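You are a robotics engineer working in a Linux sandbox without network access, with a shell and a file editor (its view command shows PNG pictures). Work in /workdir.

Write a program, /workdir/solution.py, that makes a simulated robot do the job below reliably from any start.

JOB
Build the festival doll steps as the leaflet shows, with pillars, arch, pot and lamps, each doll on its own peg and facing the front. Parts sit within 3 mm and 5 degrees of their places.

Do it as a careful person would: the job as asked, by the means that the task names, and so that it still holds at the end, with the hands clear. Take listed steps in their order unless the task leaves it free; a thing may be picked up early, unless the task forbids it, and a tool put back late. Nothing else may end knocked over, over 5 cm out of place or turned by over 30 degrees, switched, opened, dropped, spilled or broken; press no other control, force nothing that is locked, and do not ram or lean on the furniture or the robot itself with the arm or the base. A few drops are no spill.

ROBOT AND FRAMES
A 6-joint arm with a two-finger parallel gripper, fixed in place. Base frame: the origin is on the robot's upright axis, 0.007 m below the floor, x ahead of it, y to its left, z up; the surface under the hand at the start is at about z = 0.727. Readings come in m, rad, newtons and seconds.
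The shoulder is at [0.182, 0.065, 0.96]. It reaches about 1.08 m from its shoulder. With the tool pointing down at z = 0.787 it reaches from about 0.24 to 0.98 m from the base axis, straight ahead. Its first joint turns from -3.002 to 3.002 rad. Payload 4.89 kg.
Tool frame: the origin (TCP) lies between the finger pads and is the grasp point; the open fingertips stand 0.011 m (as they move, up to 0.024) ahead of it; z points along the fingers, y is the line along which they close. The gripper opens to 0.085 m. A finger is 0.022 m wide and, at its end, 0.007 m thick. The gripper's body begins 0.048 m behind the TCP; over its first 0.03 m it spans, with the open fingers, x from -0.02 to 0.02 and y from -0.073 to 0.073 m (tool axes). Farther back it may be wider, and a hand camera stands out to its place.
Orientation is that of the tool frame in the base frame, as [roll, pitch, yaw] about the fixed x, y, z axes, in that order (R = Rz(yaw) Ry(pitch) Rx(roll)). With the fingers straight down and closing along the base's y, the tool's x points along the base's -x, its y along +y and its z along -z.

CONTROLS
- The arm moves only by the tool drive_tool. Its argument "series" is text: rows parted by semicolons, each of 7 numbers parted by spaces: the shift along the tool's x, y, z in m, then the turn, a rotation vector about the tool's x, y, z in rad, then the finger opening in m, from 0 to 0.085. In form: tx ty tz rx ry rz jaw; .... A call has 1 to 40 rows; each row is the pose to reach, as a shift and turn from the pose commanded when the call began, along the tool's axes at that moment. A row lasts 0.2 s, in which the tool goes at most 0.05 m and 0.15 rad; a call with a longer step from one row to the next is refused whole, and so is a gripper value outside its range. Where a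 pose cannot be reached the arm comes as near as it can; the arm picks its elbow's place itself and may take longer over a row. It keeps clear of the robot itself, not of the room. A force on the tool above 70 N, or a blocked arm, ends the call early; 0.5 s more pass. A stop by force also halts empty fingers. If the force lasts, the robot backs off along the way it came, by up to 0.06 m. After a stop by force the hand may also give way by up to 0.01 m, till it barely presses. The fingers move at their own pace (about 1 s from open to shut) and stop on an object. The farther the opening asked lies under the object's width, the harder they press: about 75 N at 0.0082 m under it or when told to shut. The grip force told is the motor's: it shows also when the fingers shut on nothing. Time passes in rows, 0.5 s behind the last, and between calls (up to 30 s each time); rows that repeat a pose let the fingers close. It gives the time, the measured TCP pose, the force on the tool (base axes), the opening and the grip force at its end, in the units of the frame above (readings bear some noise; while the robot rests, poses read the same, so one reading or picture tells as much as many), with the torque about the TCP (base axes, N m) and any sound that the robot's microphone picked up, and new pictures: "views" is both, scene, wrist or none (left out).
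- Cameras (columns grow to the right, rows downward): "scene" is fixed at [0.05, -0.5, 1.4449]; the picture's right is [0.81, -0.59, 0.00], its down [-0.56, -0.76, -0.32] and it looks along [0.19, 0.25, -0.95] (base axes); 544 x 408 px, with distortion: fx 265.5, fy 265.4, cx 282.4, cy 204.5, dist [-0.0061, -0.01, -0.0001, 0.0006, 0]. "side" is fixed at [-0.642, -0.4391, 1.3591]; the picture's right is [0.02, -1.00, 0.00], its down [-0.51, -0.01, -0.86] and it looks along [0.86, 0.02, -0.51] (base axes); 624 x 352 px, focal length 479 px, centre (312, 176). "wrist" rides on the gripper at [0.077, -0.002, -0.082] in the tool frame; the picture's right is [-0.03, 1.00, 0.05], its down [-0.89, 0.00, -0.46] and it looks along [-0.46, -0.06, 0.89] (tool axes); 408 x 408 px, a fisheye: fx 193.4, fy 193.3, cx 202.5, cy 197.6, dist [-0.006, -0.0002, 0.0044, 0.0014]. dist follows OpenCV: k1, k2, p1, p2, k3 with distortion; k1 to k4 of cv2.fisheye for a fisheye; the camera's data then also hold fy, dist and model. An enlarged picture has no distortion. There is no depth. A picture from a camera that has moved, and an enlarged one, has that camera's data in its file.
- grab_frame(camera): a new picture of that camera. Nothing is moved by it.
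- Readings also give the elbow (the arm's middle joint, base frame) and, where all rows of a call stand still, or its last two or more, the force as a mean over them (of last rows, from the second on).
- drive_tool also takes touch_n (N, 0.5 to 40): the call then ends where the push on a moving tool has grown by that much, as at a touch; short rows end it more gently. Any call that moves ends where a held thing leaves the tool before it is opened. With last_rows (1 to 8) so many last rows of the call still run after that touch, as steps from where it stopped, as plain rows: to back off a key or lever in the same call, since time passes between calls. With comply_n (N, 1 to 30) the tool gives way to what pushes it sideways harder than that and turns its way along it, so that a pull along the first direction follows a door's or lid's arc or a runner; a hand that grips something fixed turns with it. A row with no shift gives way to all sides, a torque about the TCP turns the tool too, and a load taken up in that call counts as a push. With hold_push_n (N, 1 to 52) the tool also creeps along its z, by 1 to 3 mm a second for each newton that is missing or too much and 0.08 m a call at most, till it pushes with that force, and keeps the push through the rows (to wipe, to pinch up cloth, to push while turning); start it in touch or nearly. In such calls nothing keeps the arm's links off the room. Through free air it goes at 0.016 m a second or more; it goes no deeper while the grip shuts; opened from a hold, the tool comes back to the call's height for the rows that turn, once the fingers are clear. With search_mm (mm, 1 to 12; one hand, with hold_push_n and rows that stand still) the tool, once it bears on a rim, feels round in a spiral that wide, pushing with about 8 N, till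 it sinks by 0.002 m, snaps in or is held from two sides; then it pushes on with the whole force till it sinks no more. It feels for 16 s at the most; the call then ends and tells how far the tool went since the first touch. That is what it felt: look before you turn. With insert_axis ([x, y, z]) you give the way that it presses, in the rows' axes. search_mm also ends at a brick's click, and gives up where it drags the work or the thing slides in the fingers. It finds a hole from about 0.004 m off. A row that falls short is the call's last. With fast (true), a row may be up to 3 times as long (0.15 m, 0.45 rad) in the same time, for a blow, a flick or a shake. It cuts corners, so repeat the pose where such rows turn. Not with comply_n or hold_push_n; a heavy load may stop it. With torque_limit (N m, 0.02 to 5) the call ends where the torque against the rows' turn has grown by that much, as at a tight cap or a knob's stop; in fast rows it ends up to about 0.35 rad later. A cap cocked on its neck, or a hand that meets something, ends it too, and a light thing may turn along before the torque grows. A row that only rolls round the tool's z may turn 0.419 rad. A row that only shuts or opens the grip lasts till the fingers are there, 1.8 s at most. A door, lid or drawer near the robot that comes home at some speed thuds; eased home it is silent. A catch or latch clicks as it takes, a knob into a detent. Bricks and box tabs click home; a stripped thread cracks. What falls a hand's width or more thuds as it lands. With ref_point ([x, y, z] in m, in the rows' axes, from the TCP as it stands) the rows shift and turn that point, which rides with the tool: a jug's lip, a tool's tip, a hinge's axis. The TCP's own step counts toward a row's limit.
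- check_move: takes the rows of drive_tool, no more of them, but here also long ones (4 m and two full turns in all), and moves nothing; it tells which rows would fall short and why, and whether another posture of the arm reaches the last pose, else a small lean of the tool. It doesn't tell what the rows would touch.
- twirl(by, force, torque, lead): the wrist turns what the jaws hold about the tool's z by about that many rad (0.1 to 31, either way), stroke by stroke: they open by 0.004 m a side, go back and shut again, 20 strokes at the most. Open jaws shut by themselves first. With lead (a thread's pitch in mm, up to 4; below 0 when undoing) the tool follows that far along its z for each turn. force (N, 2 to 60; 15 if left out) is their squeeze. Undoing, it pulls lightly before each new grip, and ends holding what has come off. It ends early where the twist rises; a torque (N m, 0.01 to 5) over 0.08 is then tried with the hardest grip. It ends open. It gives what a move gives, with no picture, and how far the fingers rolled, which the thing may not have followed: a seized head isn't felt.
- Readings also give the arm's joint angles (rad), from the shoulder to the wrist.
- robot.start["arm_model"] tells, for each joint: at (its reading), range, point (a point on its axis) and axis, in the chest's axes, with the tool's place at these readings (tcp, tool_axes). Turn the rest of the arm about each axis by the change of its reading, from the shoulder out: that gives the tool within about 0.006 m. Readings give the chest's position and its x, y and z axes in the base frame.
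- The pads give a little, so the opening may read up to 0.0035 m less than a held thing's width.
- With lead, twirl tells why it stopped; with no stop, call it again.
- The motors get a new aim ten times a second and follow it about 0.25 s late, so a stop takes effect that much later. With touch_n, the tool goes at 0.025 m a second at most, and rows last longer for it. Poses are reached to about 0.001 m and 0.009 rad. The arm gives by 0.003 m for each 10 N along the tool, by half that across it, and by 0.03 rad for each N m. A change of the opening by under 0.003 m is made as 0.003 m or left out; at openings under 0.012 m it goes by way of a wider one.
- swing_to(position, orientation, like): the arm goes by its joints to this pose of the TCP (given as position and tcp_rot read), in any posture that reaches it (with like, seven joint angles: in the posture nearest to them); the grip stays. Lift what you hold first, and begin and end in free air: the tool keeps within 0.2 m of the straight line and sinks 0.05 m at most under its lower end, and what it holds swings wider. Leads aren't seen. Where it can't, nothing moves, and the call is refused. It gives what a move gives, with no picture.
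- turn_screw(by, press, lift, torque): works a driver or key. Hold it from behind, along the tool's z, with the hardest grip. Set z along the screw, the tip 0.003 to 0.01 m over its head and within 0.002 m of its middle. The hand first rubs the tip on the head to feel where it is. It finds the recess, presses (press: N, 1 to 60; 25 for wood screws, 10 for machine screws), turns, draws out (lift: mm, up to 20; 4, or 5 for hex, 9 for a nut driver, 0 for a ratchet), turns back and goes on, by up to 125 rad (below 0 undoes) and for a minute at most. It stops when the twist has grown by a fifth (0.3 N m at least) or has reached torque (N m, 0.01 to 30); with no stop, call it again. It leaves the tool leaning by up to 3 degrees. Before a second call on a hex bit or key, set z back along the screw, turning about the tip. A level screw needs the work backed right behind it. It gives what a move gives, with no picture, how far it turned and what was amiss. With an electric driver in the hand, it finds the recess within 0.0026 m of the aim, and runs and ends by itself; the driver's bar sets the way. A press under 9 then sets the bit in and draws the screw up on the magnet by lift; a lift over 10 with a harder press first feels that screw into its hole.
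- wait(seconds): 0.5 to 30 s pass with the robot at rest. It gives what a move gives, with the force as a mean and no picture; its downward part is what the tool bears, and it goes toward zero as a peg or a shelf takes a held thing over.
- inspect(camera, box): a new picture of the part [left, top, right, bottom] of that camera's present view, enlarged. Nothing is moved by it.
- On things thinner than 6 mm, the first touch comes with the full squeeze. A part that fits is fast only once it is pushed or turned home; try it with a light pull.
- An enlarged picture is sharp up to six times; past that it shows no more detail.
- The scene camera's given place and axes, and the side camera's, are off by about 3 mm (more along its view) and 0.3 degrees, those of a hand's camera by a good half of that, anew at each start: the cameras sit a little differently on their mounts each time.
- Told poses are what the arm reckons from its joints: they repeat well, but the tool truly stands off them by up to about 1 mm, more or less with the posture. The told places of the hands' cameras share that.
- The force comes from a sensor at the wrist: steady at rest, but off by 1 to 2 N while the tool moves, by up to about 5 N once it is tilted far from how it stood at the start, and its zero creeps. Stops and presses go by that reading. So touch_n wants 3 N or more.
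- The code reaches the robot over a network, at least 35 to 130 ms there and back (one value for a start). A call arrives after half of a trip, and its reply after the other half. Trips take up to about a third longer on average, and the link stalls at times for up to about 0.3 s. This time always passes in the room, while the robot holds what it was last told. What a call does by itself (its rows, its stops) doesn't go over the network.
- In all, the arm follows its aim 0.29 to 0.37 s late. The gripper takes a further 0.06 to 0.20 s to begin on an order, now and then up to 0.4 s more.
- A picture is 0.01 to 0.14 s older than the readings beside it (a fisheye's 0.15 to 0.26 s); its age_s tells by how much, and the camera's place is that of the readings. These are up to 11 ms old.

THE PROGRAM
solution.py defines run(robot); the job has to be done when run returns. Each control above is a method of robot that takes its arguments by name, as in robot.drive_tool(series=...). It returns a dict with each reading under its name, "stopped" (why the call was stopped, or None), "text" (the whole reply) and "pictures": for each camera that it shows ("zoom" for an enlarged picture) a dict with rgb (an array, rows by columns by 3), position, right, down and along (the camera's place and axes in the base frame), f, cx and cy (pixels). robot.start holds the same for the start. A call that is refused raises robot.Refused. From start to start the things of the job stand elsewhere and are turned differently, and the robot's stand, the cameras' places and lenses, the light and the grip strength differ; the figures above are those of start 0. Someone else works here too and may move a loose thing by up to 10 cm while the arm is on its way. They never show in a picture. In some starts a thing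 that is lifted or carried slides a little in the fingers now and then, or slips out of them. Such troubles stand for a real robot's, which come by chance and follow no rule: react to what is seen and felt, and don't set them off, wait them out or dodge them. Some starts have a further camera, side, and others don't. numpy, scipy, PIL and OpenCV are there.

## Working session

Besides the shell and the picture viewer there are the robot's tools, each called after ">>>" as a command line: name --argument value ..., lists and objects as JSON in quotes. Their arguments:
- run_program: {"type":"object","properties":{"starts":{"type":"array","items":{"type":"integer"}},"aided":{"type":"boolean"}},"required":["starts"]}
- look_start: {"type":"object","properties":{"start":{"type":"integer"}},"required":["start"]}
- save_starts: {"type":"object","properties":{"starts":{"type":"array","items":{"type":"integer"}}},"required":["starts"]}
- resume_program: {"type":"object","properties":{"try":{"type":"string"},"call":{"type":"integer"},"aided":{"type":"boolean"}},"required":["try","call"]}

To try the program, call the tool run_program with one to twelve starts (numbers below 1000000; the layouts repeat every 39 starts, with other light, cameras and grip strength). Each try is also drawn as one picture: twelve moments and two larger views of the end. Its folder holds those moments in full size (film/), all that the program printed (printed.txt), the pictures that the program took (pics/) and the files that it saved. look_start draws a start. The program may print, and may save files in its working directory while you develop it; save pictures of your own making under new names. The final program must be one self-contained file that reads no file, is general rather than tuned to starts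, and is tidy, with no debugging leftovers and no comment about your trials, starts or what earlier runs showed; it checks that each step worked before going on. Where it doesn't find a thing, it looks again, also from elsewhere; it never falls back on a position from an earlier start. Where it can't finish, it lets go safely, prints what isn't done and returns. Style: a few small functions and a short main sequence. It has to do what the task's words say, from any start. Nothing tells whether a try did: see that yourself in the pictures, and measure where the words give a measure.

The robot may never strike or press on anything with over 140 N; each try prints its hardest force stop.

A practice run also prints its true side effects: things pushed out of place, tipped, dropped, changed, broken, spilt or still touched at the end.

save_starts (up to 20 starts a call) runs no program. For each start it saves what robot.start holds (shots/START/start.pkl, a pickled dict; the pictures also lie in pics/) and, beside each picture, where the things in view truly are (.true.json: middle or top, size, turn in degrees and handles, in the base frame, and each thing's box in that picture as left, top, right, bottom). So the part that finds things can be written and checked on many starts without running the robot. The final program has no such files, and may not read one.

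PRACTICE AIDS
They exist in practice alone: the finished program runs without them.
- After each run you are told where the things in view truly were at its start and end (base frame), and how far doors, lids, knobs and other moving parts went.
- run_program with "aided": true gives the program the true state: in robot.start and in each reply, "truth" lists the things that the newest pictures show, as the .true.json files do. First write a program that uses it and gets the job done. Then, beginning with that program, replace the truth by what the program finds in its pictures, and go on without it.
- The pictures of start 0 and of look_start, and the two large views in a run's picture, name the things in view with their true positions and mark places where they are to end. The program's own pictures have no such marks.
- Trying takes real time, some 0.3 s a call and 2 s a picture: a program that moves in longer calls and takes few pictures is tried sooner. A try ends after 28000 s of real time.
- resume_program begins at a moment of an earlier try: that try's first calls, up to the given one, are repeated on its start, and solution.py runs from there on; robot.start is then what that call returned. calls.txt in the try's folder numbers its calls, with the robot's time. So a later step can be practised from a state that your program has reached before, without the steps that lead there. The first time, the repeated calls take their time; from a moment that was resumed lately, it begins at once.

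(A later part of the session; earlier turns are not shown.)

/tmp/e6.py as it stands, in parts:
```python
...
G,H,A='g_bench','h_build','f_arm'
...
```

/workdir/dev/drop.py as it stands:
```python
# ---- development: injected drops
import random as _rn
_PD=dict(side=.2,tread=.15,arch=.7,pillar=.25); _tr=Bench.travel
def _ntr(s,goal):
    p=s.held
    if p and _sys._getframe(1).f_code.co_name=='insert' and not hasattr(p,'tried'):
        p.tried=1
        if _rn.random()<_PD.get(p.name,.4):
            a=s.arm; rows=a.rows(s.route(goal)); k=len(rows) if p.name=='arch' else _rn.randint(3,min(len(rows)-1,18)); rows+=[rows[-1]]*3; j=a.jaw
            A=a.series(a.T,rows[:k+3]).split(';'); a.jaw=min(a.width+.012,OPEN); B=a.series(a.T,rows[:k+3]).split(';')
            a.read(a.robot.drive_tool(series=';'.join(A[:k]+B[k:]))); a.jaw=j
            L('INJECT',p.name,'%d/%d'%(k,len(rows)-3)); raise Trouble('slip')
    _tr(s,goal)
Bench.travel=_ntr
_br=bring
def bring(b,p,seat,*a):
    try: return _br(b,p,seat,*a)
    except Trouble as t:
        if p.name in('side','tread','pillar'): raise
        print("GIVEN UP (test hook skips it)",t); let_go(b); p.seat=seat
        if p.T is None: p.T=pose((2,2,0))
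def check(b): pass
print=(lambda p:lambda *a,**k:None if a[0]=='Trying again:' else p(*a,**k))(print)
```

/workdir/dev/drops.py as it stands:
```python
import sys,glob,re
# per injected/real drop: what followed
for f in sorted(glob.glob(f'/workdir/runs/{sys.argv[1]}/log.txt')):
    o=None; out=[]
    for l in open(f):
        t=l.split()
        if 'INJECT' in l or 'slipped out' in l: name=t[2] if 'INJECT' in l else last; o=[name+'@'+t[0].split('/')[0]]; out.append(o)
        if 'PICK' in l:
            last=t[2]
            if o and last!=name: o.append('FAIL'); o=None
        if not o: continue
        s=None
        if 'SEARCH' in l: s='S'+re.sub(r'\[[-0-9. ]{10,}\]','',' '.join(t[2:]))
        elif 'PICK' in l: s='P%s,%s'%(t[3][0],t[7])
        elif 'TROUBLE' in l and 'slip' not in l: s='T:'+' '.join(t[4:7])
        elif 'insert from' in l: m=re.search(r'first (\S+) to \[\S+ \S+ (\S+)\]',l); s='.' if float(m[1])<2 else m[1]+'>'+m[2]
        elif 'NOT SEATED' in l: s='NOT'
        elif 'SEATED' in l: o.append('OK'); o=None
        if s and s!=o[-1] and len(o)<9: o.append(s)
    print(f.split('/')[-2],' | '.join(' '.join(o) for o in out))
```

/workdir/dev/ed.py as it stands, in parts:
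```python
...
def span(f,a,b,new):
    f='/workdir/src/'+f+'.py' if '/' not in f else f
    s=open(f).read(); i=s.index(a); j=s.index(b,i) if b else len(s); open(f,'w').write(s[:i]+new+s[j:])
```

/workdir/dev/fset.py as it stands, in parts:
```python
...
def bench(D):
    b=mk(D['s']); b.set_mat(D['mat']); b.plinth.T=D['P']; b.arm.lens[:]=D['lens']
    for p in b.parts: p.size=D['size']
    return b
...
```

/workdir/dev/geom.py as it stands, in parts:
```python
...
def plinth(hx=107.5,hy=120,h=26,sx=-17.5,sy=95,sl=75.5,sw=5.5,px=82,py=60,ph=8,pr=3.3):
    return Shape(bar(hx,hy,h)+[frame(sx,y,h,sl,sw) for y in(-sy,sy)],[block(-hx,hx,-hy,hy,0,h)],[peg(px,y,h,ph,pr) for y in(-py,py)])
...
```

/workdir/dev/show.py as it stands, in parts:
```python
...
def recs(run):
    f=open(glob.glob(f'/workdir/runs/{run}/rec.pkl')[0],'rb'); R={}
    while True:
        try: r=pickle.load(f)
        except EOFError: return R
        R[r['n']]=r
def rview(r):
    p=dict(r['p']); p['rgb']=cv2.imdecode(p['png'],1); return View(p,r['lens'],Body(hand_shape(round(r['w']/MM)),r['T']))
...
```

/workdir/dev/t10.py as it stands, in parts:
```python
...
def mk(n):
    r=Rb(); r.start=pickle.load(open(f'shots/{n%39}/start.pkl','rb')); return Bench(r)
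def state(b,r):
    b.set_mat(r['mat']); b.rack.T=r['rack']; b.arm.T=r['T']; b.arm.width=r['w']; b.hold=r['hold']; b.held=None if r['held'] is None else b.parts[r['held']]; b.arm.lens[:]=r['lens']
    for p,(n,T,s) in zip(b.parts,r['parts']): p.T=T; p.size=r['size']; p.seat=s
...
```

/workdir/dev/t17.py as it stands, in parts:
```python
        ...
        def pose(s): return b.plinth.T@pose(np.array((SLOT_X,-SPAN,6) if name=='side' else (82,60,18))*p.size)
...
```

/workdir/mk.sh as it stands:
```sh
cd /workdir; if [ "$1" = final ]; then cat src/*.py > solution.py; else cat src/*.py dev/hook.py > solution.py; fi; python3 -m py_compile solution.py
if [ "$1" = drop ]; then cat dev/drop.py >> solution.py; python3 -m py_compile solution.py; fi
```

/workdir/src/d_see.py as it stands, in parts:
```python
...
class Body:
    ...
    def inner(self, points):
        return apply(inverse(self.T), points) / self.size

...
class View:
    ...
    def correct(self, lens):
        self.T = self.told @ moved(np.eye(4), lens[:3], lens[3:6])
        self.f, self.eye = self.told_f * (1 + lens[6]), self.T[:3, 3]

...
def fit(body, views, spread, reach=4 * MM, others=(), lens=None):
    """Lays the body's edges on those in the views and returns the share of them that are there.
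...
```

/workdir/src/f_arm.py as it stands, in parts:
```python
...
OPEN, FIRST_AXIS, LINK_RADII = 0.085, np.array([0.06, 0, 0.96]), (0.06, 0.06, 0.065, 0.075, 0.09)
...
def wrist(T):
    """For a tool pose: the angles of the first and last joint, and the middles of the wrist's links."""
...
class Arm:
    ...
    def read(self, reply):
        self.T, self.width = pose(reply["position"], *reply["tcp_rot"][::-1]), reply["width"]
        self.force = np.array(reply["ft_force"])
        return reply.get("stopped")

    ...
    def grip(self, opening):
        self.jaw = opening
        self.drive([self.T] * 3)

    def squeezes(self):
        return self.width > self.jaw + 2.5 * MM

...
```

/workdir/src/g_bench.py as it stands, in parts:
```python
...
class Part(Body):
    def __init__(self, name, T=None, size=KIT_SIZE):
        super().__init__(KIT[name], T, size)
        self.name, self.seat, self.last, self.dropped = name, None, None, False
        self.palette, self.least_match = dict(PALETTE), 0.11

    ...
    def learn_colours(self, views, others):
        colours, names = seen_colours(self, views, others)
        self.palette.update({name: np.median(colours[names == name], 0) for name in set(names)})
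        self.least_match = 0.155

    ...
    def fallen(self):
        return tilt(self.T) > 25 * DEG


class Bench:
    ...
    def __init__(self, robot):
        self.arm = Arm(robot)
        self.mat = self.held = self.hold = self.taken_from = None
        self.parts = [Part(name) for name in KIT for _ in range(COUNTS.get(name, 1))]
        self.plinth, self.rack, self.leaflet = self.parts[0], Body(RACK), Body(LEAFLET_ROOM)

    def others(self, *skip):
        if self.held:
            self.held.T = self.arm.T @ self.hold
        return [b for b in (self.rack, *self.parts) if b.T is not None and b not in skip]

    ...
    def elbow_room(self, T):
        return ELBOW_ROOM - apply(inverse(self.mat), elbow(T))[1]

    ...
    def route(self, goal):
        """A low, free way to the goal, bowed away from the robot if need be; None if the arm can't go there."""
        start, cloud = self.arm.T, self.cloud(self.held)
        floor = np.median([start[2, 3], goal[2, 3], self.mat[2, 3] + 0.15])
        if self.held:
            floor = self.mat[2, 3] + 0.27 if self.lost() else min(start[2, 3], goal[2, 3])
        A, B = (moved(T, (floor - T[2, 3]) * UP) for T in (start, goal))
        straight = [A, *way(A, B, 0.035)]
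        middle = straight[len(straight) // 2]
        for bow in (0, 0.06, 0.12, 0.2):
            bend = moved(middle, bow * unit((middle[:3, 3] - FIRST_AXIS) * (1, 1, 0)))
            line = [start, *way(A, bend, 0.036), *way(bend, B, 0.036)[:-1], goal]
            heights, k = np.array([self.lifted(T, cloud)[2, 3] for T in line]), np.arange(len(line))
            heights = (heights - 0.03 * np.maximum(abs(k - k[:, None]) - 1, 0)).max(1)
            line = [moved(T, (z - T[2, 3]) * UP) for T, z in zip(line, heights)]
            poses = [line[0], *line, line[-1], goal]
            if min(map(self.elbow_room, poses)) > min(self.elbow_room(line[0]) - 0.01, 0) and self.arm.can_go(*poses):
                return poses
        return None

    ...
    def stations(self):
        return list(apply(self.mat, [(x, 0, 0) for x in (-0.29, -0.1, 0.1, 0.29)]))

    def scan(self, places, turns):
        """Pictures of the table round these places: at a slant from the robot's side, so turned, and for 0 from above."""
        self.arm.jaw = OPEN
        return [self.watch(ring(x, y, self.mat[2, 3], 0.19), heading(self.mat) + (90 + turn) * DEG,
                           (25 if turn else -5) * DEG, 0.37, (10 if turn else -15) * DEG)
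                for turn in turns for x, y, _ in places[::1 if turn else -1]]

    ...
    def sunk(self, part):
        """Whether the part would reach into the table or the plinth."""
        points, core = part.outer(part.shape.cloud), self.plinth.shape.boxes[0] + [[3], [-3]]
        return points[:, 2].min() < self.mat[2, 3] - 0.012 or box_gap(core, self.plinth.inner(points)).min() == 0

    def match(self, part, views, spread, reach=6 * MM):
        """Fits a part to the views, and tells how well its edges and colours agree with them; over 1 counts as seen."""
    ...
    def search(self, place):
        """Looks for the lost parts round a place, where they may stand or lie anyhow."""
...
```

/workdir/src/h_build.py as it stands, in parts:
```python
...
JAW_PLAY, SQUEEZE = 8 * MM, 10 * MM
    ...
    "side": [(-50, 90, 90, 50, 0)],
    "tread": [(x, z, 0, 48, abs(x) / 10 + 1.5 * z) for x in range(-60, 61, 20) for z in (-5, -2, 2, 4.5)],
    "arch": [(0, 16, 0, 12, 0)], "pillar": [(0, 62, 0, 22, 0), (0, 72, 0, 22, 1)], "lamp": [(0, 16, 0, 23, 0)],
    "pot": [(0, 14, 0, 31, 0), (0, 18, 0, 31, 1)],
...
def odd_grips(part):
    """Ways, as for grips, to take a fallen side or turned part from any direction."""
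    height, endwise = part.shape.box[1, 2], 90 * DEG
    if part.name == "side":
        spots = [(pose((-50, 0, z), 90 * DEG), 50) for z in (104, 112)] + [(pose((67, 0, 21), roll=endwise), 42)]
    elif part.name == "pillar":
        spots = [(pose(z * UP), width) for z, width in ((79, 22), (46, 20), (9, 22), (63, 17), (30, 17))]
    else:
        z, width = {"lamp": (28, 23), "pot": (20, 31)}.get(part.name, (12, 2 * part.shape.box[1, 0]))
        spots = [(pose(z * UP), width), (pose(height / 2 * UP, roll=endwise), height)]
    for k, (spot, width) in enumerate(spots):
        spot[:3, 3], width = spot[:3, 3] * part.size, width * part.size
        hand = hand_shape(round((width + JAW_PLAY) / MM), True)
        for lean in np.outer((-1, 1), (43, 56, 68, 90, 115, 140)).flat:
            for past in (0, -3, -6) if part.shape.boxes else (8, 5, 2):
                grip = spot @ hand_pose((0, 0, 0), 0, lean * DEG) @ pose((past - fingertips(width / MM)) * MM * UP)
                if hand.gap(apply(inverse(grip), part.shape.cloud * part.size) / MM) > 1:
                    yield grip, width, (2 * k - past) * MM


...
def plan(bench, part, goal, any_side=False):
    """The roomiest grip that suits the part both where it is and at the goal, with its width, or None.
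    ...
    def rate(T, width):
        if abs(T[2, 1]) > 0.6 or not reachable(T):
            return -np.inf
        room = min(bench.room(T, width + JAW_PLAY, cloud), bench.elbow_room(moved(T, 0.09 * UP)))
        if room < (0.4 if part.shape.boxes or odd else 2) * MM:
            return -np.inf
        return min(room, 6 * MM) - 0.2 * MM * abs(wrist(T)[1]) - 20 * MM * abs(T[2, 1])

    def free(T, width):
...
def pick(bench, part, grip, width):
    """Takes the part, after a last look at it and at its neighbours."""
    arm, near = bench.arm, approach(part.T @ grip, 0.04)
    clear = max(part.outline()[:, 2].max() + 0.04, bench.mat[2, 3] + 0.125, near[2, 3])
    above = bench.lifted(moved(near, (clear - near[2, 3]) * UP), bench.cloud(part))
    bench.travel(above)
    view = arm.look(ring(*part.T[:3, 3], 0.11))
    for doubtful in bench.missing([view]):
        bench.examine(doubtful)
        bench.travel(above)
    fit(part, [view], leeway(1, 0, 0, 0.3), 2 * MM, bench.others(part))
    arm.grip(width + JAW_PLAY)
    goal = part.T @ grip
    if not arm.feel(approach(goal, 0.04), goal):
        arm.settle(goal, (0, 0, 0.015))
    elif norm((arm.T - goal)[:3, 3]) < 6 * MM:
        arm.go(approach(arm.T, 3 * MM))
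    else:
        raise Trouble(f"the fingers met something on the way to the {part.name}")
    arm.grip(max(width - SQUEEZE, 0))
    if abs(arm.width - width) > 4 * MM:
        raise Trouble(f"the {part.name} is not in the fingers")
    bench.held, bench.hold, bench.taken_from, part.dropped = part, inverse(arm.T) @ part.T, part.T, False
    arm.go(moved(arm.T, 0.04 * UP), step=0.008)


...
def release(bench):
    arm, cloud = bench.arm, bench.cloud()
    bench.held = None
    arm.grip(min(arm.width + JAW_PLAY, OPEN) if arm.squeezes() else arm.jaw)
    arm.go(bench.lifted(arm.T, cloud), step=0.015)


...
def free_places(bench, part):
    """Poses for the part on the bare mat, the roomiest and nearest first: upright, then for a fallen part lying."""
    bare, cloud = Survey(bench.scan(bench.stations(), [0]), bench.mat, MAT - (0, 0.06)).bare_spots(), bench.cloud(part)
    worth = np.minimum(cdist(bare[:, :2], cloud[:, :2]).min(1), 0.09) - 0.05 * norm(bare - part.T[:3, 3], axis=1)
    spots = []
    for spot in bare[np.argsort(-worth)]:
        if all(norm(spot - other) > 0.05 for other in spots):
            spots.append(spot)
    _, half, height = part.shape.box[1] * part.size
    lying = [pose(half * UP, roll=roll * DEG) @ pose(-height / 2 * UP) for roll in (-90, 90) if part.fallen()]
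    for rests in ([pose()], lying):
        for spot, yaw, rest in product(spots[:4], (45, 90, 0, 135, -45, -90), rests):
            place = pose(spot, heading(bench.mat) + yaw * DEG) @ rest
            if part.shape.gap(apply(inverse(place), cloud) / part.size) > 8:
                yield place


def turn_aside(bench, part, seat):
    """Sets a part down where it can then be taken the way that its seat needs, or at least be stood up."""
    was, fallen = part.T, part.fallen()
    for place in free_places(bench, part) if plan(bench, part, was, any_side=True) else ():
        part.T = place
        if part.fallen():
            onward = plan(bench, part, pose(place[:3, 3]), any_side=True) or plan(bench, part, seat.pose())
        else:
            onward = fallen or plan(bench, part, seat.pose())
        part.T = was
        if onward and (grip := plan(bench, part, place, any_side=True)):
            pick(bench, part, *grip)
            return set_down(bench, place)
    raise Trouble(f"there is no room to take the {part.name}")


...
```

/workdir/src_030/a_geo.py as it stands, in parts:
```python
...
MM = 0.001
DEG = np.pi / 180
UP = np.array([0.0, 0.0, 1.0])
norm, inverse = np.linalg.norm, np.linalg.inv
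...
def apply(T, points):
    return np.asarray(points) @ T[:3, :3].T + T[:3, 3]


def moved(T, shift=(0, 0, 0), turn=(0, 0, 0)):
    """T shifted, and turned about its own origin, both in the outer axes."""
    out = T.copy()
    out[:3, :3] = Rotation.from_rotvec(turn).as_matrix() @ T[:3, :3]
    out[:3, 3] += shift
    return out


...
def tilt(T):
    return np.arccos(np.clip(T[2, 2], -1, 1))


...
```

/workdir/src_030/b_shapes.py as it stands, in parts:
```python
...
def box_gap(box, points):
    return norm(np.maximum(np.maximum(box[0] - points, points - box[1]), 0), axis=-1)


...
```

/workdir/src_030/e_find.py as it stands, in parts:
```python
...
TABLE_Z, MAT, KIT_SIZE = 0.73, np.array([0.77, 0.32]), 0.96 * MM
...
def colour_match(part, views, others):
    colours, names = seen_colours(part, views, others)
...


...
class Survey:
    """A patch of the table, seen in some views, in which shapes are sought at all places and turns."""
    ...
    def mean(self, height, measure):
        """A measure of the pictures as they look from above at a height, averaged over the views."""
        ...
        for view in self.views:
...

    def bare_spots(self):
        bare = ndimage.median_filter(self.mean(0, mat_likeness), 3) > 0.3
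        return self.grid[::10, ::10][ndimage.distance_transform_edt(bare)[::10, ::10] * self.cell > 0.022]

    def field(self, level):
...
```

View /workdir/v/a.png

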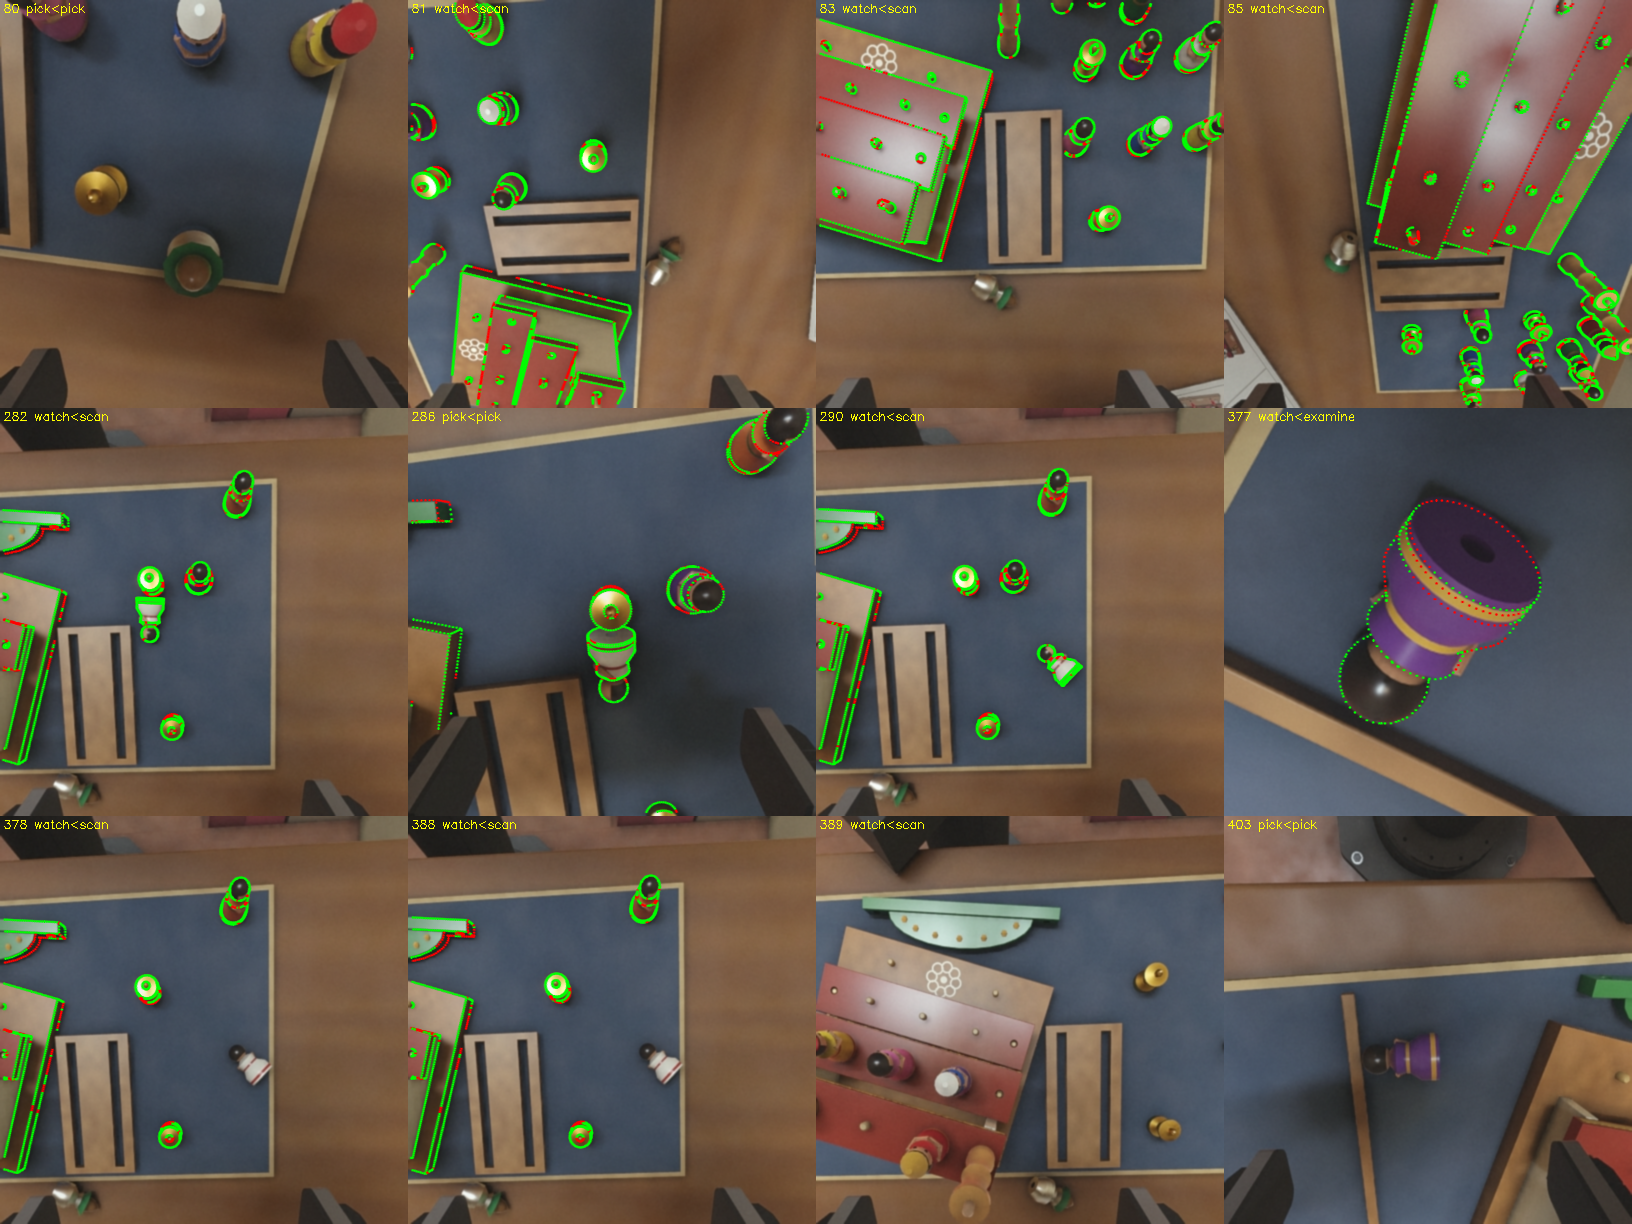

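```bash
cd /workdir && cat > dev/e42.py <<'EOF'
from dev.ed import *
sub('h_build','''    "tread": [(x, z, 0, 48, abs(x) / 10 + 1.5 * z) for x in range(-60, 61, 20) for z in (-5, -2, 2, 4.5)],
''','''    "tread": [*((x, z, 0, 48, abs(x) / 10 + 1.5 * z) for x in range(-60, 61, 20) for z in (-5, -2, 2, 4.5)),
              *((0, 11, turn, 6.6, 40) for turn in (0, 90))],
''')
sub('h_build','(12, 2 * part.shape.box[1, 0])','(15, 2 * part.shape.box[1, 0])')
sub('h_build','else (8, 5, 2):','else (8, 6, 4.5, 3):')
sub('h_build','yield grip, width, (2 * k - past) * MM','yield grip, width, 2 * (k - past) * MM')
sub('g_bench','for bow in (0, 0.06, 0.12, 0.2):','for bow in (0, 0.06, 0.12, 0.2, -0.1, -0.2):')
sub('g_bench','bowed away from the robot if need be','bowed outward or inward if need be')
sub('e_find','''        bare = ndimage.median_filter(self.mean(0, mat_likeness), 3) > 0.3
        return self.grid[::10, ::10][ndimage.distance_transform_edt(bare)[::10, ::10] * self.cell > 0.022]
''','''        """Points where the mat is bare, and how far round each it is so."""
        bare = ndimage.median_filter(self.mean(0, mat_likeness), 3) > 0.3
        radius = ndimage.distance_transform_edt(bare)[::10, ::10] * self.cell
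        return self.grid[::10, ::10][radius > 0.022], radius[radius > 0.022]
''')
span('h_build','    bare, cloud = Survey(','    spots = []','''    bare, radius = Survey(bench.scan(bench.stations(), [0]), bench.mat, MAT + 0.02).bare_spots()
    cloud = bench.cloud(part)
    room = np.minimum(cdist(bare[:, :2], cloud[:, :2]).min(1), 0.09) + np.minimum(radius, 0.05)
    worth = room - 0.05 * norm(bare - part.T[:3, 3], axis=1)
''')
sub('h_build','''    lying = [pose(half * UP, roll=roll * DEG) @ pose(-height / 2 * UP) for roll in (-90, 90) if part.fallen()]
''','''    widest, roll = (11 * MM, 102 * DEG) if isinstance(part.shape, Doll) else (height / 2, 90 * DEG)
    lying = [pose(half * UP, roll=side * roll) @ pose(-widest * UP) for side in (-1, 1) if part.fallen()]
''')
sub('h_build','''            onward = plan(bench, part, pose(place[:3, 3]), any_side=True) or plan(bench, part, seat.pose())
''','''            upright = pose((*place[:2, 3], bench.mat[2, 3]))
            onward = plan(bench, part, upright, any_side=True) or plan(bench, part, seat.pose())
''')
sub('h_build','''    arm.grip(min(arm.width + JAW_PLAY, OPEN) if arm.squeezes() else arm.jaw)
''','''    arm.grip(max(arm.jaw, bench.opening))
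''')
sub('h_build','''    arm.grip(width + JAW_PLAY)
    goal = part.T @ grip
''','''    goal, bench.opening = part.T @ grip, width + JAW_PLAY
    part.tried.append(goal)
    arm.grip(bench.opening)
''')
sub('g_bench','''        self.arm = Arm(robot)
''','''        self.arm, self.opening = Arm(robot), OPEN
''')
sub('g_bench','''        self.name, self.seat, self.last, self.dropped = name, None, None, False
''','''        self.name, self.seat, self.last, self.dropped, self.tried = name, None, None, False, []
''')
sub('h_build','''        return min(room, 6 * MM) - 0.2 * MM * abs(wrist(T)[1]) - 20 * MM * abs(T[2, 1])
''','''        repeats = sum(norm((T - old)[:3, 3]) < 0.01 and abs(T[:, 1] @ old[:, 1]) > 0.9 for old in part.tried if odd)
        return min(room, 6 * MM) - (0.2 * abs(wrist(T)[1]) + 20 * abs(T[2, 1]) + 10 * repeats) * MM
''')
s=open('dev/drop.py').read().replace("'tried'","'inj'").replace("p.tried=1","p.inj=1"); open('dev/drop.py','w').write(s)
EOF
python3 -m dev.e42 && sh mk.sh; cat dev/t20.py; cat dev/t17.py
```

```text
from dev.t10 import *
import dev.lib as lib
from multiprocessing import Pool
def one(d):
    run,n,R,i,T,pal=d; b=mk(run); state(b,R[0]); V=list(map(rview,R)); b.scan=lambda *a:V; b.missing=lambda v:[]; p=b.parts[i]; p.palette=pal; p.least_match=.155; v=V[2]; t=time.time()
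    for q in b.lost():
        if q is not p: q.T=pose((2,2,0))
    mid=lambda T:p.at(T).outer(p.shape.box.mean(0)); same=lambda A:norm(mid(A)-mid(T))<.008 and A[:3,2]@T[:3,2]>.9
    rank=[]; h=hunt
    def hh(*a): G=h(*a); rank.extend(k for k,g in enumerate(G) if same(g)); return G
    lib.hunt=hh; b.search(T[:3,3]+.07*toward(n))
    return '%d:%s r%s %s'%(n,p.name,rank[:1],'?' if p.T is None else ('%.2f' if same(p.T) else 'WRONG%.2f')%b.match(p,V,leeway(1,1,1,1)))
for a in sys.argv[1:]:
    exec(a,lib.__dict__); t=time.time()
    with Pool(2) as P: print(a,*P.map(one,pickle.load(open('dev/hset.pkl','rb')),1),'%.0fs'%(time.time()-t),sep='|')
from dev.t10 import *
import dev.lib as lib
from multiprocessing import Pool
def one(c):
    run,name,r,scan=c; b=mk(int(run.split('start')[1])); state(b,r); p=max((p for p in b.parts if p.name==name),key=lambda p:tilt(p.T))
    b.scan=lambda *a:[rview(x) for x in scan]; o=[]
    class S:
        def pose(s): return b.plinth.T@pose(np.array((SLOT_X,-SPAN,6) if name=='side' else (82,60,18))*p.size)
    def pk(b,p,G,w): o.append('w%.0f tooltilt%.0f room%.1f'%(w/p.size,180-tilt(p.T@G)/DEG,b.room(p.T@G,w+JAW_PLAY,b.cloud(p))/MM))
    def sd(b,T): p.T=T; o.append('-> tilt%.0f'%(tilt(T)/DEG))
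    lib.pick=pk; lib.set_down=sd; t=time.time()
    try:
        for k in range(3):
            if p.fallen(): turn_aside(b,p,S())
    except Trouble as e: o.append('NO')
    print(run,name,*o,'%.0fs'%(time.time()-t),flush=True)
with Pool(2) as P: P.map(one,pickle.load(open('dev/noroom.pkl','rb'))[int(sys.argv[1]):],1)
```

```bash
cd /workdir && head -12 dev/t10.py; cat > dev/t27.py <<'EOF'
from dev.t10 import *
import dev.lib as lib
R=recs('033_start166'); b=mk(166); state(b,R[21]); V0=[rview(R[n]) for n in range(3,15)]
for v in V0: v.correct(R[21]['lens'])
p=[q for q in b.parts if q.name=='pot'][0]; p.learn_colours(V0,b.others(p)); print({k:p.palette[k] for k in('mirror','silver','leaf','bud')})
state(b,R[81]); V=[rview(R[n]) for n in range(81,86)]; b.scan=lambda *a:V
def ident(G,V,sp):
    o=b.others(p); r=[]
    for k,g in enumerate(G):
        c0=colour_match(g,V,o); q=fit(g,V,sp,6*MM,o); r.append((q,k,c0,colour_match(g,V,o),b.sunk(g),b.match(g,V,sp),tilt(g.T)/DEG,*g.T[:3,3]))
    print(np.array(sorted(r)[::-1][:5]).round(2),len(G))
np.set_printoptions(suppress=True,linewidth=200)
b.identify=ident; b.search(R[80]['parts'][b.parts.index(p)][1][:3,3])
EOF
./py dev/t27.py
```

```text
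# offline: replay routes between the recorded view poses, and the scan, under the elbow rule
from dev.show import *
class Rb:
    def check_move(s,series): return {}
def mk(n):
    r=Rb(); r.start=pickle.load(open(f'shots/{n%39}/start.pkl','rb')); return Bench(r)
def state(b,r):
    b.set_mat(r['mat']); b.rack.T=r['rack']; b.arm.T=r['T']; b.arm.width=r['w']; b.hold=r['hold']; b.held=None if r['held'] is None else b.parts[r['held']]; b.arm.lens[:]=r['lens']
    for p,(n,T,s) in zip(b.parts,r['parts']): p.T=T; p.size=r['size']; p.seat=s
if __name__=='__main__':
  L=pickle.load(open('dev/layouts.pkl','rb'))
  for n,(M,tr) in L.items():
{'mirror': array([54.8719, 63.7431, 75.72  ]), 'silver': array([116.9474, 110.591 ,  94.2164]), 'leaf': array([52.7454, 87.9482, 57.1572]), 'bud': array([87.9431, 70.8711, 43.4847])}
[[  0.71  12.     0.43   0.42   1.     0.   102.51   0.51  -0.35   0.75]
 [  0.59  13.     0.47   0.44   1.     0.   102.45   0.51  -0.35   0.75]
 [  0.58  10.     0.25   0.25   0.     0.41   2.37   0.74  -0.38   0.74]
 [  0.55   4.     0.61   0.51   0.     0.    13.75   0.5   -0.02   0.73]
 [  0.52   9.     0.23   0.24   0.     0.     8.37   0.47  -0.07   0.73]] 31
```

```bash
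cd /workdir && cat > dev/e43.py <<'EOF'
from dev.ed import *
sub('g_bench','''        return points[:, 2].min() < self.mat[2, 3] - 0.012 or box_gap(core, self.plinth.inner(points)).min() == 0
''','''        return (points[:, 2] < self.mat[2, 3] - 0.01).mean() > 0.05 or not box_gap(core, self.plinth.inner(points)).all()
''')
sub('h_build','if isinstance(part.shape, Doll) else (height / 2, 90 * DEG)','if isinstance(part.shape, Doll) or part.name == "pot" else (height / 2, 90)')
sub('h_build','(11 * MM, 102 * DEG)','(11 * MM, 102)')
sub('h_build','roll=side * roll)','roll=side * roll * DEG)')
s=open('dev/drop.py').read().replace("dict(side=.2,tread=.15,arch=.7,pillar=.25)","dict(side=0,tread=0,arch=0,pillar=0,lamp=.3,white=.7,purple=.7,pot=.7)").replace("min(len(rows)-1,18)","min(len(rows)-1,12)")
s+='''
_gr=grips
def grips(p):
    for G,w,c in _gr(p): yield G,w,c-(.06 if p is _S['b'].parts[4] and w<.01 else 0)
'''
open('dev/drop.py','w').write(s)
EOF
python3 -m dev.e43 && sh mk.sh drop; OMP_NUM_THREADS=1 timeout 560 ./py dev/t17.py 0
```

```text
029_start143 arch NO 0s
029_start143 orange NO 2s
029_start144 pillar NO 8s
029_start146 yellow w26 tooltilt28 room1.7 -> tilt0 7s
029_start143 lamp w23 tooltilt12 room2.5 -> tilt90 w23 tooltilt22 room0.6 -> tilt0 100s
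029_start146 orange w28 tooltilt17 room0.6 -> tilt102 w28 tooltilt34 room0.8 -> tilt0 130s
029_start147 pink w28 tooltilt8 room3.1 -> tilt102 w28 tooltilt34 room1.8 -> tilt0 95s
029_start149 side NO 1s
029_start151 purple w30 tooltilt28 room0.9 -> tilt0 5s
```

>>> run_program --starts '[166,169,170,174]' --aided true

```text
start 166: the program ran to its end; ended at 348 s after 193 calls; force stops 0; side effects: none; picture: runs/034_start166/film.png
truly, at the start (base frame, m): doll steps plinth middle [0.319, -0.326, 0.75], turned -151.0 degrees; white stepped side middle [0.462, -0.256, 0.808], turned 47.0 degrees; white stepped side middle [0.493, -0.221, 0.808], turned 47.0 degrees; red tread middle [0.038, -0.43, 0.753], turned 47.0 degrees; red tread middle [0.092, -0.48, 0.753], turned -129.0 degrees; red tread middle [0.131, -0.53, 0.753], turned 49.0 degrees; gold pillar middle [0.358, -0.148, 0.783], turned -36.0 degrees; gold pillar middle [0.367, -0.079, 0.783], turned -77.0 degrees; green arch middle [0.21, -0.589, 0.759], turned 47.0 degrees; white doll middle [0.5, -0.024, 0.76], turned 25.0 degrees; orange doll middle [0.436, 0.017, 0.763], turned 114.0 degrees; purple doll middle [0.465, -0.067, 0.76], turned -72.0 degrees; blue doll middle [0.529, -0.116, 0.765], turned 77.0 degrees; pink doll middle [0.48, -0.165, 0.764], turned 167.0 degrees; yellow doll middle [0.567, -0.071, 0.765], turned -128.0 degrees; red doll middle [0.387, -0.048, 0.769], turned -142.0 degrees
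truly, at the end (base frame, m): doll steps plinth middle [0.319, -0.326, 0.75], turned -151.0 degrees; white stepped side middle [0.249, -0.384, 0.814], turned -151.0 degrees; white stepped side middle [0.406, -0.297, 0.814], turned -151.0 degrees; red tread middle [0.036, -0.429, 0.753], turned 48.0 degrees; red tread middle [0.092, -0.48, 0.753], turned -129.0 degrees; red tread middle [0.131, -0.53, 0.753], turned 49.0 degrees; gold pillar middle [0.358, -0.148, 0.783], turned -36.0 degrees; gold pillar middle [0.367, -0.079, 0.783], turned -77.0 degrees; green arch middle [0.21, -0.589, 0.759], turned 47.0 degrees; white doll middle [0.5, -0.024, 0.76], turned 25.0 degrees; orange doll middle [0.436, 0.017, 0.763], turned 114.0 degrees; purple doll middle [0.465, -0.067, 0.76], turned -72.0 degrees; blue doll middle [0.529, -0.116, 0.765], turned 77.0 degrees; pink doll middle [0.48, -0.165, 0.764], turned 167.0 degrees; yellow doll middle [0.567, -0.071, 0.765], turned -128.0 degrees; red doll middle [0.387, -0.048, 0.769], turned -142.0 degrees
Not finished: the tread is not in the fingers. Not in place: tread, tread, tread, arch, pillar, pillar, lamp, lamp, pot, red, green, blue, yellow, pink, orange, white, purple
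real 405 s, cpu 67 s, 49 views

start 169: the program ran to its end; ended at 2414 s after 1400 calls; force stops 0; side effects: none; picture: runs/034_start169/film.png
truly, at the start (base frame, m): doll steps plinth middle [0.467, -0.293, 0.749], turned -127.0 degrees; white stepped side middle [0.607, -0.213, 0.81], turned 44.0 degrees; white stepped side middle [0.642, -0.179, 0.81], turned 44.0 degrees; red tread middle [0.156, -0.37, 0.753], turned 44.0 degrees; red tread middle [0.213, -0.411, 0.753], turned 47.0 degrees; red tread middle [0.257, -0.456, 0.753], turned 48.0 degrees; gold pillar middle [0.486, -0.109, 0.784], turned -173.0 degrees; gold pillar middle [0.507, -0.062, 0.784], turned -119.0 degrees; green arch middle [0.304, -0.535, 0.759], turned 42.0 degrees; white doll middle [0.652, 0.038, 0.76], turned -170.0 degrees; orange doll middle [0.594, 0.074, 0.763], turned 124.0 degrees; purple doll middle [0.561, 0.045, 0.76], turned -64.0 degrees; blue doll middle [0.715, -0.042, 0.765], turned 90.0 degrees; pink doll middle [0.733, -0.176, 0.764], turned 1.0 degrees; yellow doll middle [0.697, -0.11, 0.765], turned -54.0 degrees; red doll middle [0.628, -0.039, 0.769], turned 18.0 degrees
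truly, at the end (base frame, m): doll steps plinth middle [0.467, -0.293, 0.749], turned -127.0 degrees; white stepped side middle [0.424, -0.378, 0.816], turned -127.0 degrees; white stepped side middle [0.538, -0.229, 0.816], turned -127.0 degrees; red tread middle [0.443, -0.274, 0.792], turned 53.0 degrees; red tread middle [0.482, -0.303, 0.832], turned 52.0 degrees; red tread middle [0.521, -0.333, 0.871], turned 53.0 degrees; gold pillar middle [0.464, -0.408, 0.92], turned 169.0 degrees; gold pillar middle [0.578, -0.259, 0.92], turned -130.0 degrees; green arch middle [0.521, -0.333, 0.981], turned 53.0 degrees; white doll middle [0.475, -0.231, 0.817], turned -127.0 degrees; orange doll middle [0.443, -0.273, 0.82], turned -127.0 degrees; purple doll middle [0.411, -0.317, 0.817], turned -127.0 degrees; blue doll middle [0.515, -0.261, 0.862], turned -127.0 degrees; pink doll middle [0.482, -0.303, 0.861], turned -127.0 degrees; yellow doll middle [0.449, -0.347, 0.862], turned -127.0 degrees; red doll middle [0.554, -0.29, 0.905], turned -127.0 degrees
The doll steps are built.
real 2654 s, cpu 569 s, 315 views

start 170: the program ran to its end; ended at 1955 s after 1160 calls; force stops 0; side effects: none; picture: runs/034_start170/film.png
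truly, at the start (base frame, m): doll steps plinth middle [0.333, -0.332, 0.747], turned -119.0 degrees; white stepped side middle [0.48, -0.254, 0.806], turned 46.0 degrees; white stepped side middle [0.512, -0.22, 0.806], turned 46.0 degrees; red tread middle [0.054, -0.431, 0.751], turned 49.0 degrees; red tread middle [0.115, -0.482, 0.751], turned 46.0 degrees; red tread middle [0.159, -0.522, 0.751], turned 46.0 degrees; gold pillar middle [0.356, -0.141, 0.781], turned -138.0 degrees; gold pillar middle [0.38, -0.078, 0.781], turned 29.0 degrees; green arch middle [0.231, -0.577, 0.757], turned 62.0 degrees; white doll middle [0.621, -0.153, 0.758], turned -75.0 degrees; orange doll middle [0.478, 0.031, 0.761], turned -164.0 degrees; purple doll middle [0.516, -0.179, 0.758], turned 55.0 degrees; blue doll middle [0.581, -0.225, 0.763], turned 0.0 degrees; pink doll middle [0.388, -0.041, 0.762], turned 136.0 degrees; yellow doll middle [0.466, -0.121, 0.763], turned -23.0 degrees; red doll middle [0.447, 0.007, 0.767], turned -99.0 degrees
truly, at the end (base frame, m): doll steps plinth middle [0.333, -0.333, 0.747], turned -119.0 degrees; white stepped side middle [0.304, -0.42, 0.811], turned -119.0 degrees; white stepped side middle [0.391, -0.263, 0.811], turned -119.0 degrees; red tread middle [0.347, -0.342, 0.827], turned 61.0 degrees; red tread middle [0.306, -0.319, 0.789], turned 61.0 degrees; red tread middle [0.388, -0.365, 0.864], turned 61.0 degrees; gold pillar middle [0.432, -0.286, 0.911], turned -141.0 degrees; gold pillar middle [0.344, -0.442, 0.911], turned -6.0 degrees; green arch middle [0.389, -0.364, 0.97], turned 61.0 degrees; white doll middle [0.331, -0.274, 0.813], turned -119.0 degrees; orange doll middle [0.306, -0.318, 0.816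], turned -119.0 degrees; purple doll middle [0.281, -0.365, 0.813], turned -119.0 degrees; blue doll middle [0.372, -0.296, 0.856], turned -118.0 degrees; pink doll middle [0.347, -0.342, 0.854], turned -119.0 degrees; yellow doll middle [0.322, -0.388, 0.856], turned -119.0 degrees; red doll middle [0.413, -0.319, 0.897], turned -118.0 degrees
The doll steps are built.
real 2525 s, cpu 349 s, 262 views

start 174: the program ran to its end; ended at 1640 s after 1006 calls; force stops 0; side effects: none; picture: runs/034_start174/film.png
truly, at the start (base frame, m): doll steps plinth middle [0.376, -0.355, 0.75], turned -135.0 degrees; white stepped side middle [0.516, -0.275, 0.812], turned 43.0 degrees; white stepped side middle [0.552, -0.242, 0.812], turned 43.0 degrees; red tread middle [0.032, -0.437, 0.754], turned 52.0 degrees; red tread middle [0.12, -0.455, 0.754], turned -138.0 degrees; red tread middle [0.175, -0.544, 0.754], turned -125.0 degrees; gold pillar middle [0.419, -0.139, 0.785], turned 102.0 degrees; gold pillar middle [0.399, -0.091, 0.785], turned 73.0 degrees; green arch middle [0.227, -0.601, 0.76], turned 43.0 degrees; white doll middle [0.576, -0.053, 0.762], turned -41.0 degrees; orange doll middle [0.439, -0.048, 0.765], turned 116.0 degrees; purple doll middle [0.523, 0.021, 0.762], turned 120.0 degrees; blue doll middle [0.642, -0.122, 0.767], turned 118.0 degrees; pink doll middle [0.471, -0.015, 0.766], turned 58.0 degrees; yellow doll middle [0.641, -0.182, 0.767], turned -4.0 degrees; red doll middle [0.554, -0.094, 0.771], turned -23.0 degrees
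truly, at the end (base frame, m): doll steps plinth middle [0.375, -0.355, 0.75], turned -134.0 degrees; white stepped side middle [0.322, -0.434, 0.817], turned -135.0 degrees; white stepped side middle [0.453, -0.3, 0.817], turned -135.0 degrees; red tread middle [0.387, -0.367, 0.833], turned 46.0 degrees; red tread middle [0.423, -0.401, 0.873], turned -134.0 degrees; red tread middle [0.353, -0.332, 0.794], turned -135.0 degrees; gold pillar middle [0.489, -0.335, 0.921], turned 86.0 degrees; gold pillar middle [0.358, -0.469, 0.921], turned 37.0 degrees; green arch middle [0.423, -0.403, 0.983], turned 46.0 degrees; white doll middle [0.39, -0.294, 0.819], turned -134.0 degrees; orange doll middle [0.353, -0.332, 0.822], turned -134.0 degrees; purple doll middle [0.315, -0.371, 0.819], turned -134.0 degrees; blue doll middle [0.425, -0.328, 0.864], turned -134.0 degrees; pink doll middle [0.386, -0.366, 0.862], turned -134.0 degrees; yellow doll middle [0.349, -0.406, 0.864], turned -134.0 degrees; red doll middle [0.46, -0.361, 0.907], turned -134.0 degrees
GIVEN UP (test hook skips it) the fingers met something on the way to the pot
The doll steps are built.
real 1761 s, cpu 226 s, 229 views
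```

```bash
cd /workdir && sh mk.sh; python3 dev/drops.py '034*' | cut -c1-900; for s in 166 169 170 174; do grep -A7 "PICK tread" runs/034_start$s/log.txt | grep -vE "fit |check_move" | head -5 | cut -c1-130; done; grep -E "PICK pot|feel pick" runs/034_start174/log.txt | cut -c1-130; grep "fit pick pot" runs/034_start174/log.txt | cut -c1-60
```

```text
034_start166 
034_start169 pot@240 S[59] pot tilt 86 m1.33 Pb,68 . OK | pink@515 S[120] pink tilt 97 m1.60 Pt,90 Pt,-68 Pb,15 . OK | blue@670 S[154] blue tilt 1 m2.27 Pb,15 . OK | yellow@750 S[172] yellow tilt 98 m1.38 Pt,90 Pt,-68 | yellow@850 S[195] yellow tilt 96 m1.57 Pt,-68 Pb,15 . OK | purple@1077 S[248] purple tilt 1 m2.17 Pb,-0 . OK | lamp@1184 S[273] lamp tilt 137 m1.59 T:no room to Pt,-40 Pt,-68 Pb,-0 . OK
034_start170 white@701 S[157] white tilt 70 m3.22 Pt,-68 Pb,-0 . OK | purple@880 S[200] purple tilt 102 m2.02 Pt,90 Pt,-68 Pb,-0 . OK | lamp@1069 S[241] lamp tilt 1 m2.31 Pb,-0 . OK
034_start174 pot@239 S[59] pot tilt 44 m1.73 Pb,68 T:met something on Pb,68 T:met something on Pb,68 T:of the pot Pb,68 FAIL | green@423 S[100] green tilt 0 m2.13 Pb,15 . OK | blue@627 S[146] blue tilt 96 m2.29 Pt,-68 Pb,15 . OK | purple@849 S[194] purple tilt 1 m2.44 Pb,-0 . OK
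125/218 PICK tread bring yaw -90 lean 20 [0 -5 37] room 17.0
131/234 TROUBLE the tread is not in the fingers pick<pick<bring<bring<put
153/269 PICK tread bring yaw -90 lean -20 [0 5 37] room 17.3
160/288 TROUBLE the tread is not in the fingers pick<pick<bring<bring<put
182/322 PICK tread bring yaw -90 lean -20 [0 5 37] room 17.3
132/225 PICK tread bring yaw -90 lean -0 [0 -0 35] room 18.3
139/245   width 6.8
142/249   hold tread [38] q0 0.75 qz 0.75 qf 0.75 final q0.75 [0.0 0.5 0.0] [-0.1 0.6 -0.1]
146/260   insert from [0.1 0.1 12.1][-0.3 0.1 0.1] first 0.0 to [0.2 0.3 0.0] F [0.2 -0.5 1.0]
147/260   hold tread [39] q0 0.74 qz 0.73 qf 0.75 final q0.74 [0.1 0.4 0.0] [-0.1 0.0 -0.0]
126/210 PICK tread bring yaw -90 lean -0 [0 -0 35] room 14.5
131/225   feel pick -84.8 went [1.6 -1.0 -82.7] F [0.5 0.7 0.8]
134/230   width 6.8
137/234   hold tread [38] q0 0.68 qz 0.75 qf 0.84 final q0.84 [0.8 0.6 -2.5] [1.2 -2.5 0.2]
141/244   insert from [-0.1 -0.7 11.8][0.1 -0.1 0.2] first 0.4 to [0.4 -0.4 0.4] F [0.5 0.3 1.5]
131/219 PICK tread bring yaw -90 lean -0 [0 -0 35] room 18.7
139/238   width 6.8
142/242   hold tread [38] q0 0.80 qz 0.80 qf 0.80 final q0.80 [0.4 -0.7 -0.0] [-0.2 0.0 -0.0]
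145/251   insert from [-0.0 0.1 12.5][-0.1 -0.2 -0.1] first 0.5 to [0.2 -0.3 0.5] F [0.6 0.0 1.0]
146/251   hold tread [39] q0 0.78 qz 0.77 qf 0.78 final q0.78 [0.2 -0.2 -0.0] [-0.4 0.1 -0.1]
228/378 PICK pot bring yaw -20 lean -0 [0 0 37] room 7.4
275/461 PICK pot bring yaw -20 lean 68 [14 -5 26] room 3.0
280/471   feel pick -78.8 went [0.3 -0.1 -12.4] F [0.0 -0.4 -0.2]
301/495 PICK pot bring yaw -20 lean 68 [14 -5 26] room 3.3
306/506   feel pick -81.5 went [-1.3 -0.3 -12.9] F [-0.2 0.4 0.9]
327/530 PICK pot bring yaw -20 lean 68 [15 -6 26] room 2.1
365/595 PICK pot bring yaw -20 lean 68 [14 -5 26] room 5.0
370/605   feel pick -79.9 went [0.1 -0.2 -11.8] F [-0.3 1.1 1.6]
231/384   fit pick pot [58] q0.86 [-0.8 0.4 0.0][0.0 -0.0 0.
278/467   fit pick pot [69] q0.75 [0.8 -0.1 0.0][0.0 0.0 -0.
304/502   fit pick pot [75] q0.64 [-0.5 0.8 0.0][0.0 -0.0 -0
330/537   fit pick pot [81] q0.77 [1.3 -0.4 -0.0][0.0 0.0 0.
368/602   fit pick pot [89] q0.74 [0.3 -0.1 -0.0][-0.0 -0.0 
```

```bash
cd /workdir && awk -F/ '$1>=327 && $1<=372' runs/034_start174/log.txt | cut -c1-150 | head -12; cat > dev/t28.py <<'EOF'
from dev.t10 import *
R=recs('034_start174'); b=mk(174); state(b,R[69]); p=[q for q in b.parts if q.name=='pot'][0]; A=R[69]['T']; M=inverse(b.mat)
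np.set_printoptions(precision=3,suppress=True)
print('tilt',180-tilt(A)/DEG,'pot',apply(M,p.T[:3,3]),'tcp',apply(M,A[:3,3]),'links',apply(M,wrist(A)[2]),wrist(A)[:2],A[:3,3],wrist(A)[2][0],b.elbow_room(A))
for dz in (0,.012,.03,.06): print(dz,b.room(moved(A,-dz*UP),.039,b.cloud(p)))
EOF
./py dev/t28.py; python3 -m dev.show 034_start174 61 67n 69 82; ls runs/034_start174/film
```

```text
327/530 PICK pot bring yaw -20 lean 68 [15 -6 26] room 2.1
330/537   fit pick pot [81] q0.77 [1.3 -0.4 -0.0][0.0 0.0 0.0]
334/548   width 31.2
337/554   hold pot [82] q0 0.68 qz 0.67 qf 0.70 final q0.68 [-0.7 0.0 1.6] [-0.3 -0.6 0.8]
337/554   fit insert tread [82] q0.28 [0.3 0.1 0.0][0.0 -0.0 0.0]
337/554 TROUBLE the seat of the pot is not where it was insert<bring<bring<put<put_row
341/562   hold pot [83] q0 0.71 qz 0.77 qf 0.82 final q0.82 [0.4 -0.1 0.4] [-0.3 -2.5 0.8]
343/568   feel set_down -22.0 went [0.3 -0.1 -12.4] F [-0.1 -0.3 0.6]
357/588   fit follow_plinth plinth [84, 85, 86] q0.82 [-0.1 0.2 0.0][0.0 0.0 0.0]
360/592   fit examine pot [87] q0.87 [-1.1 0.2 -0.6][-2.2 -0.2 0.0]
363/595   fit examine pot [87, 88] q0.86 [0.1 0.2 0.2][-0.2 0.1 0.0]
365/595 PICK pot bring yaw -20 lean 68 [14 -5 26] room 5.0
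tilt 23.532648765034025 pot [ 0.135 -0.057  0.017] tcp [ 0.13  -0.063  0.125] links [[ 0.221 -0.032  0.347]
 [ 0.211  0.027  0.343]
 [ 0.2    0.086  0.339]
 [ 0.134  0.054  0.34 ]
 [ 0.066  0.041  0.34 ]] (np.float64(-0.6573874282959393), np.float64(1.29808815225081)) [ 0.499 -0.29   0.863] [ 0.546 -0.206  1.084] 0.24741963491214425
0 0.010600736372280017
0.012 0.0
0.03 0.0020511575189140594
0.06 0.0032285366221543217
00_0s.png
01_34s.png
02_115s.png
03_166s.png
04_268s.png
05_378s.png
06_584s.png
07_808s.png
08_997s.png
09_1169s.png
10_1444s.png
11_1640s.png
```

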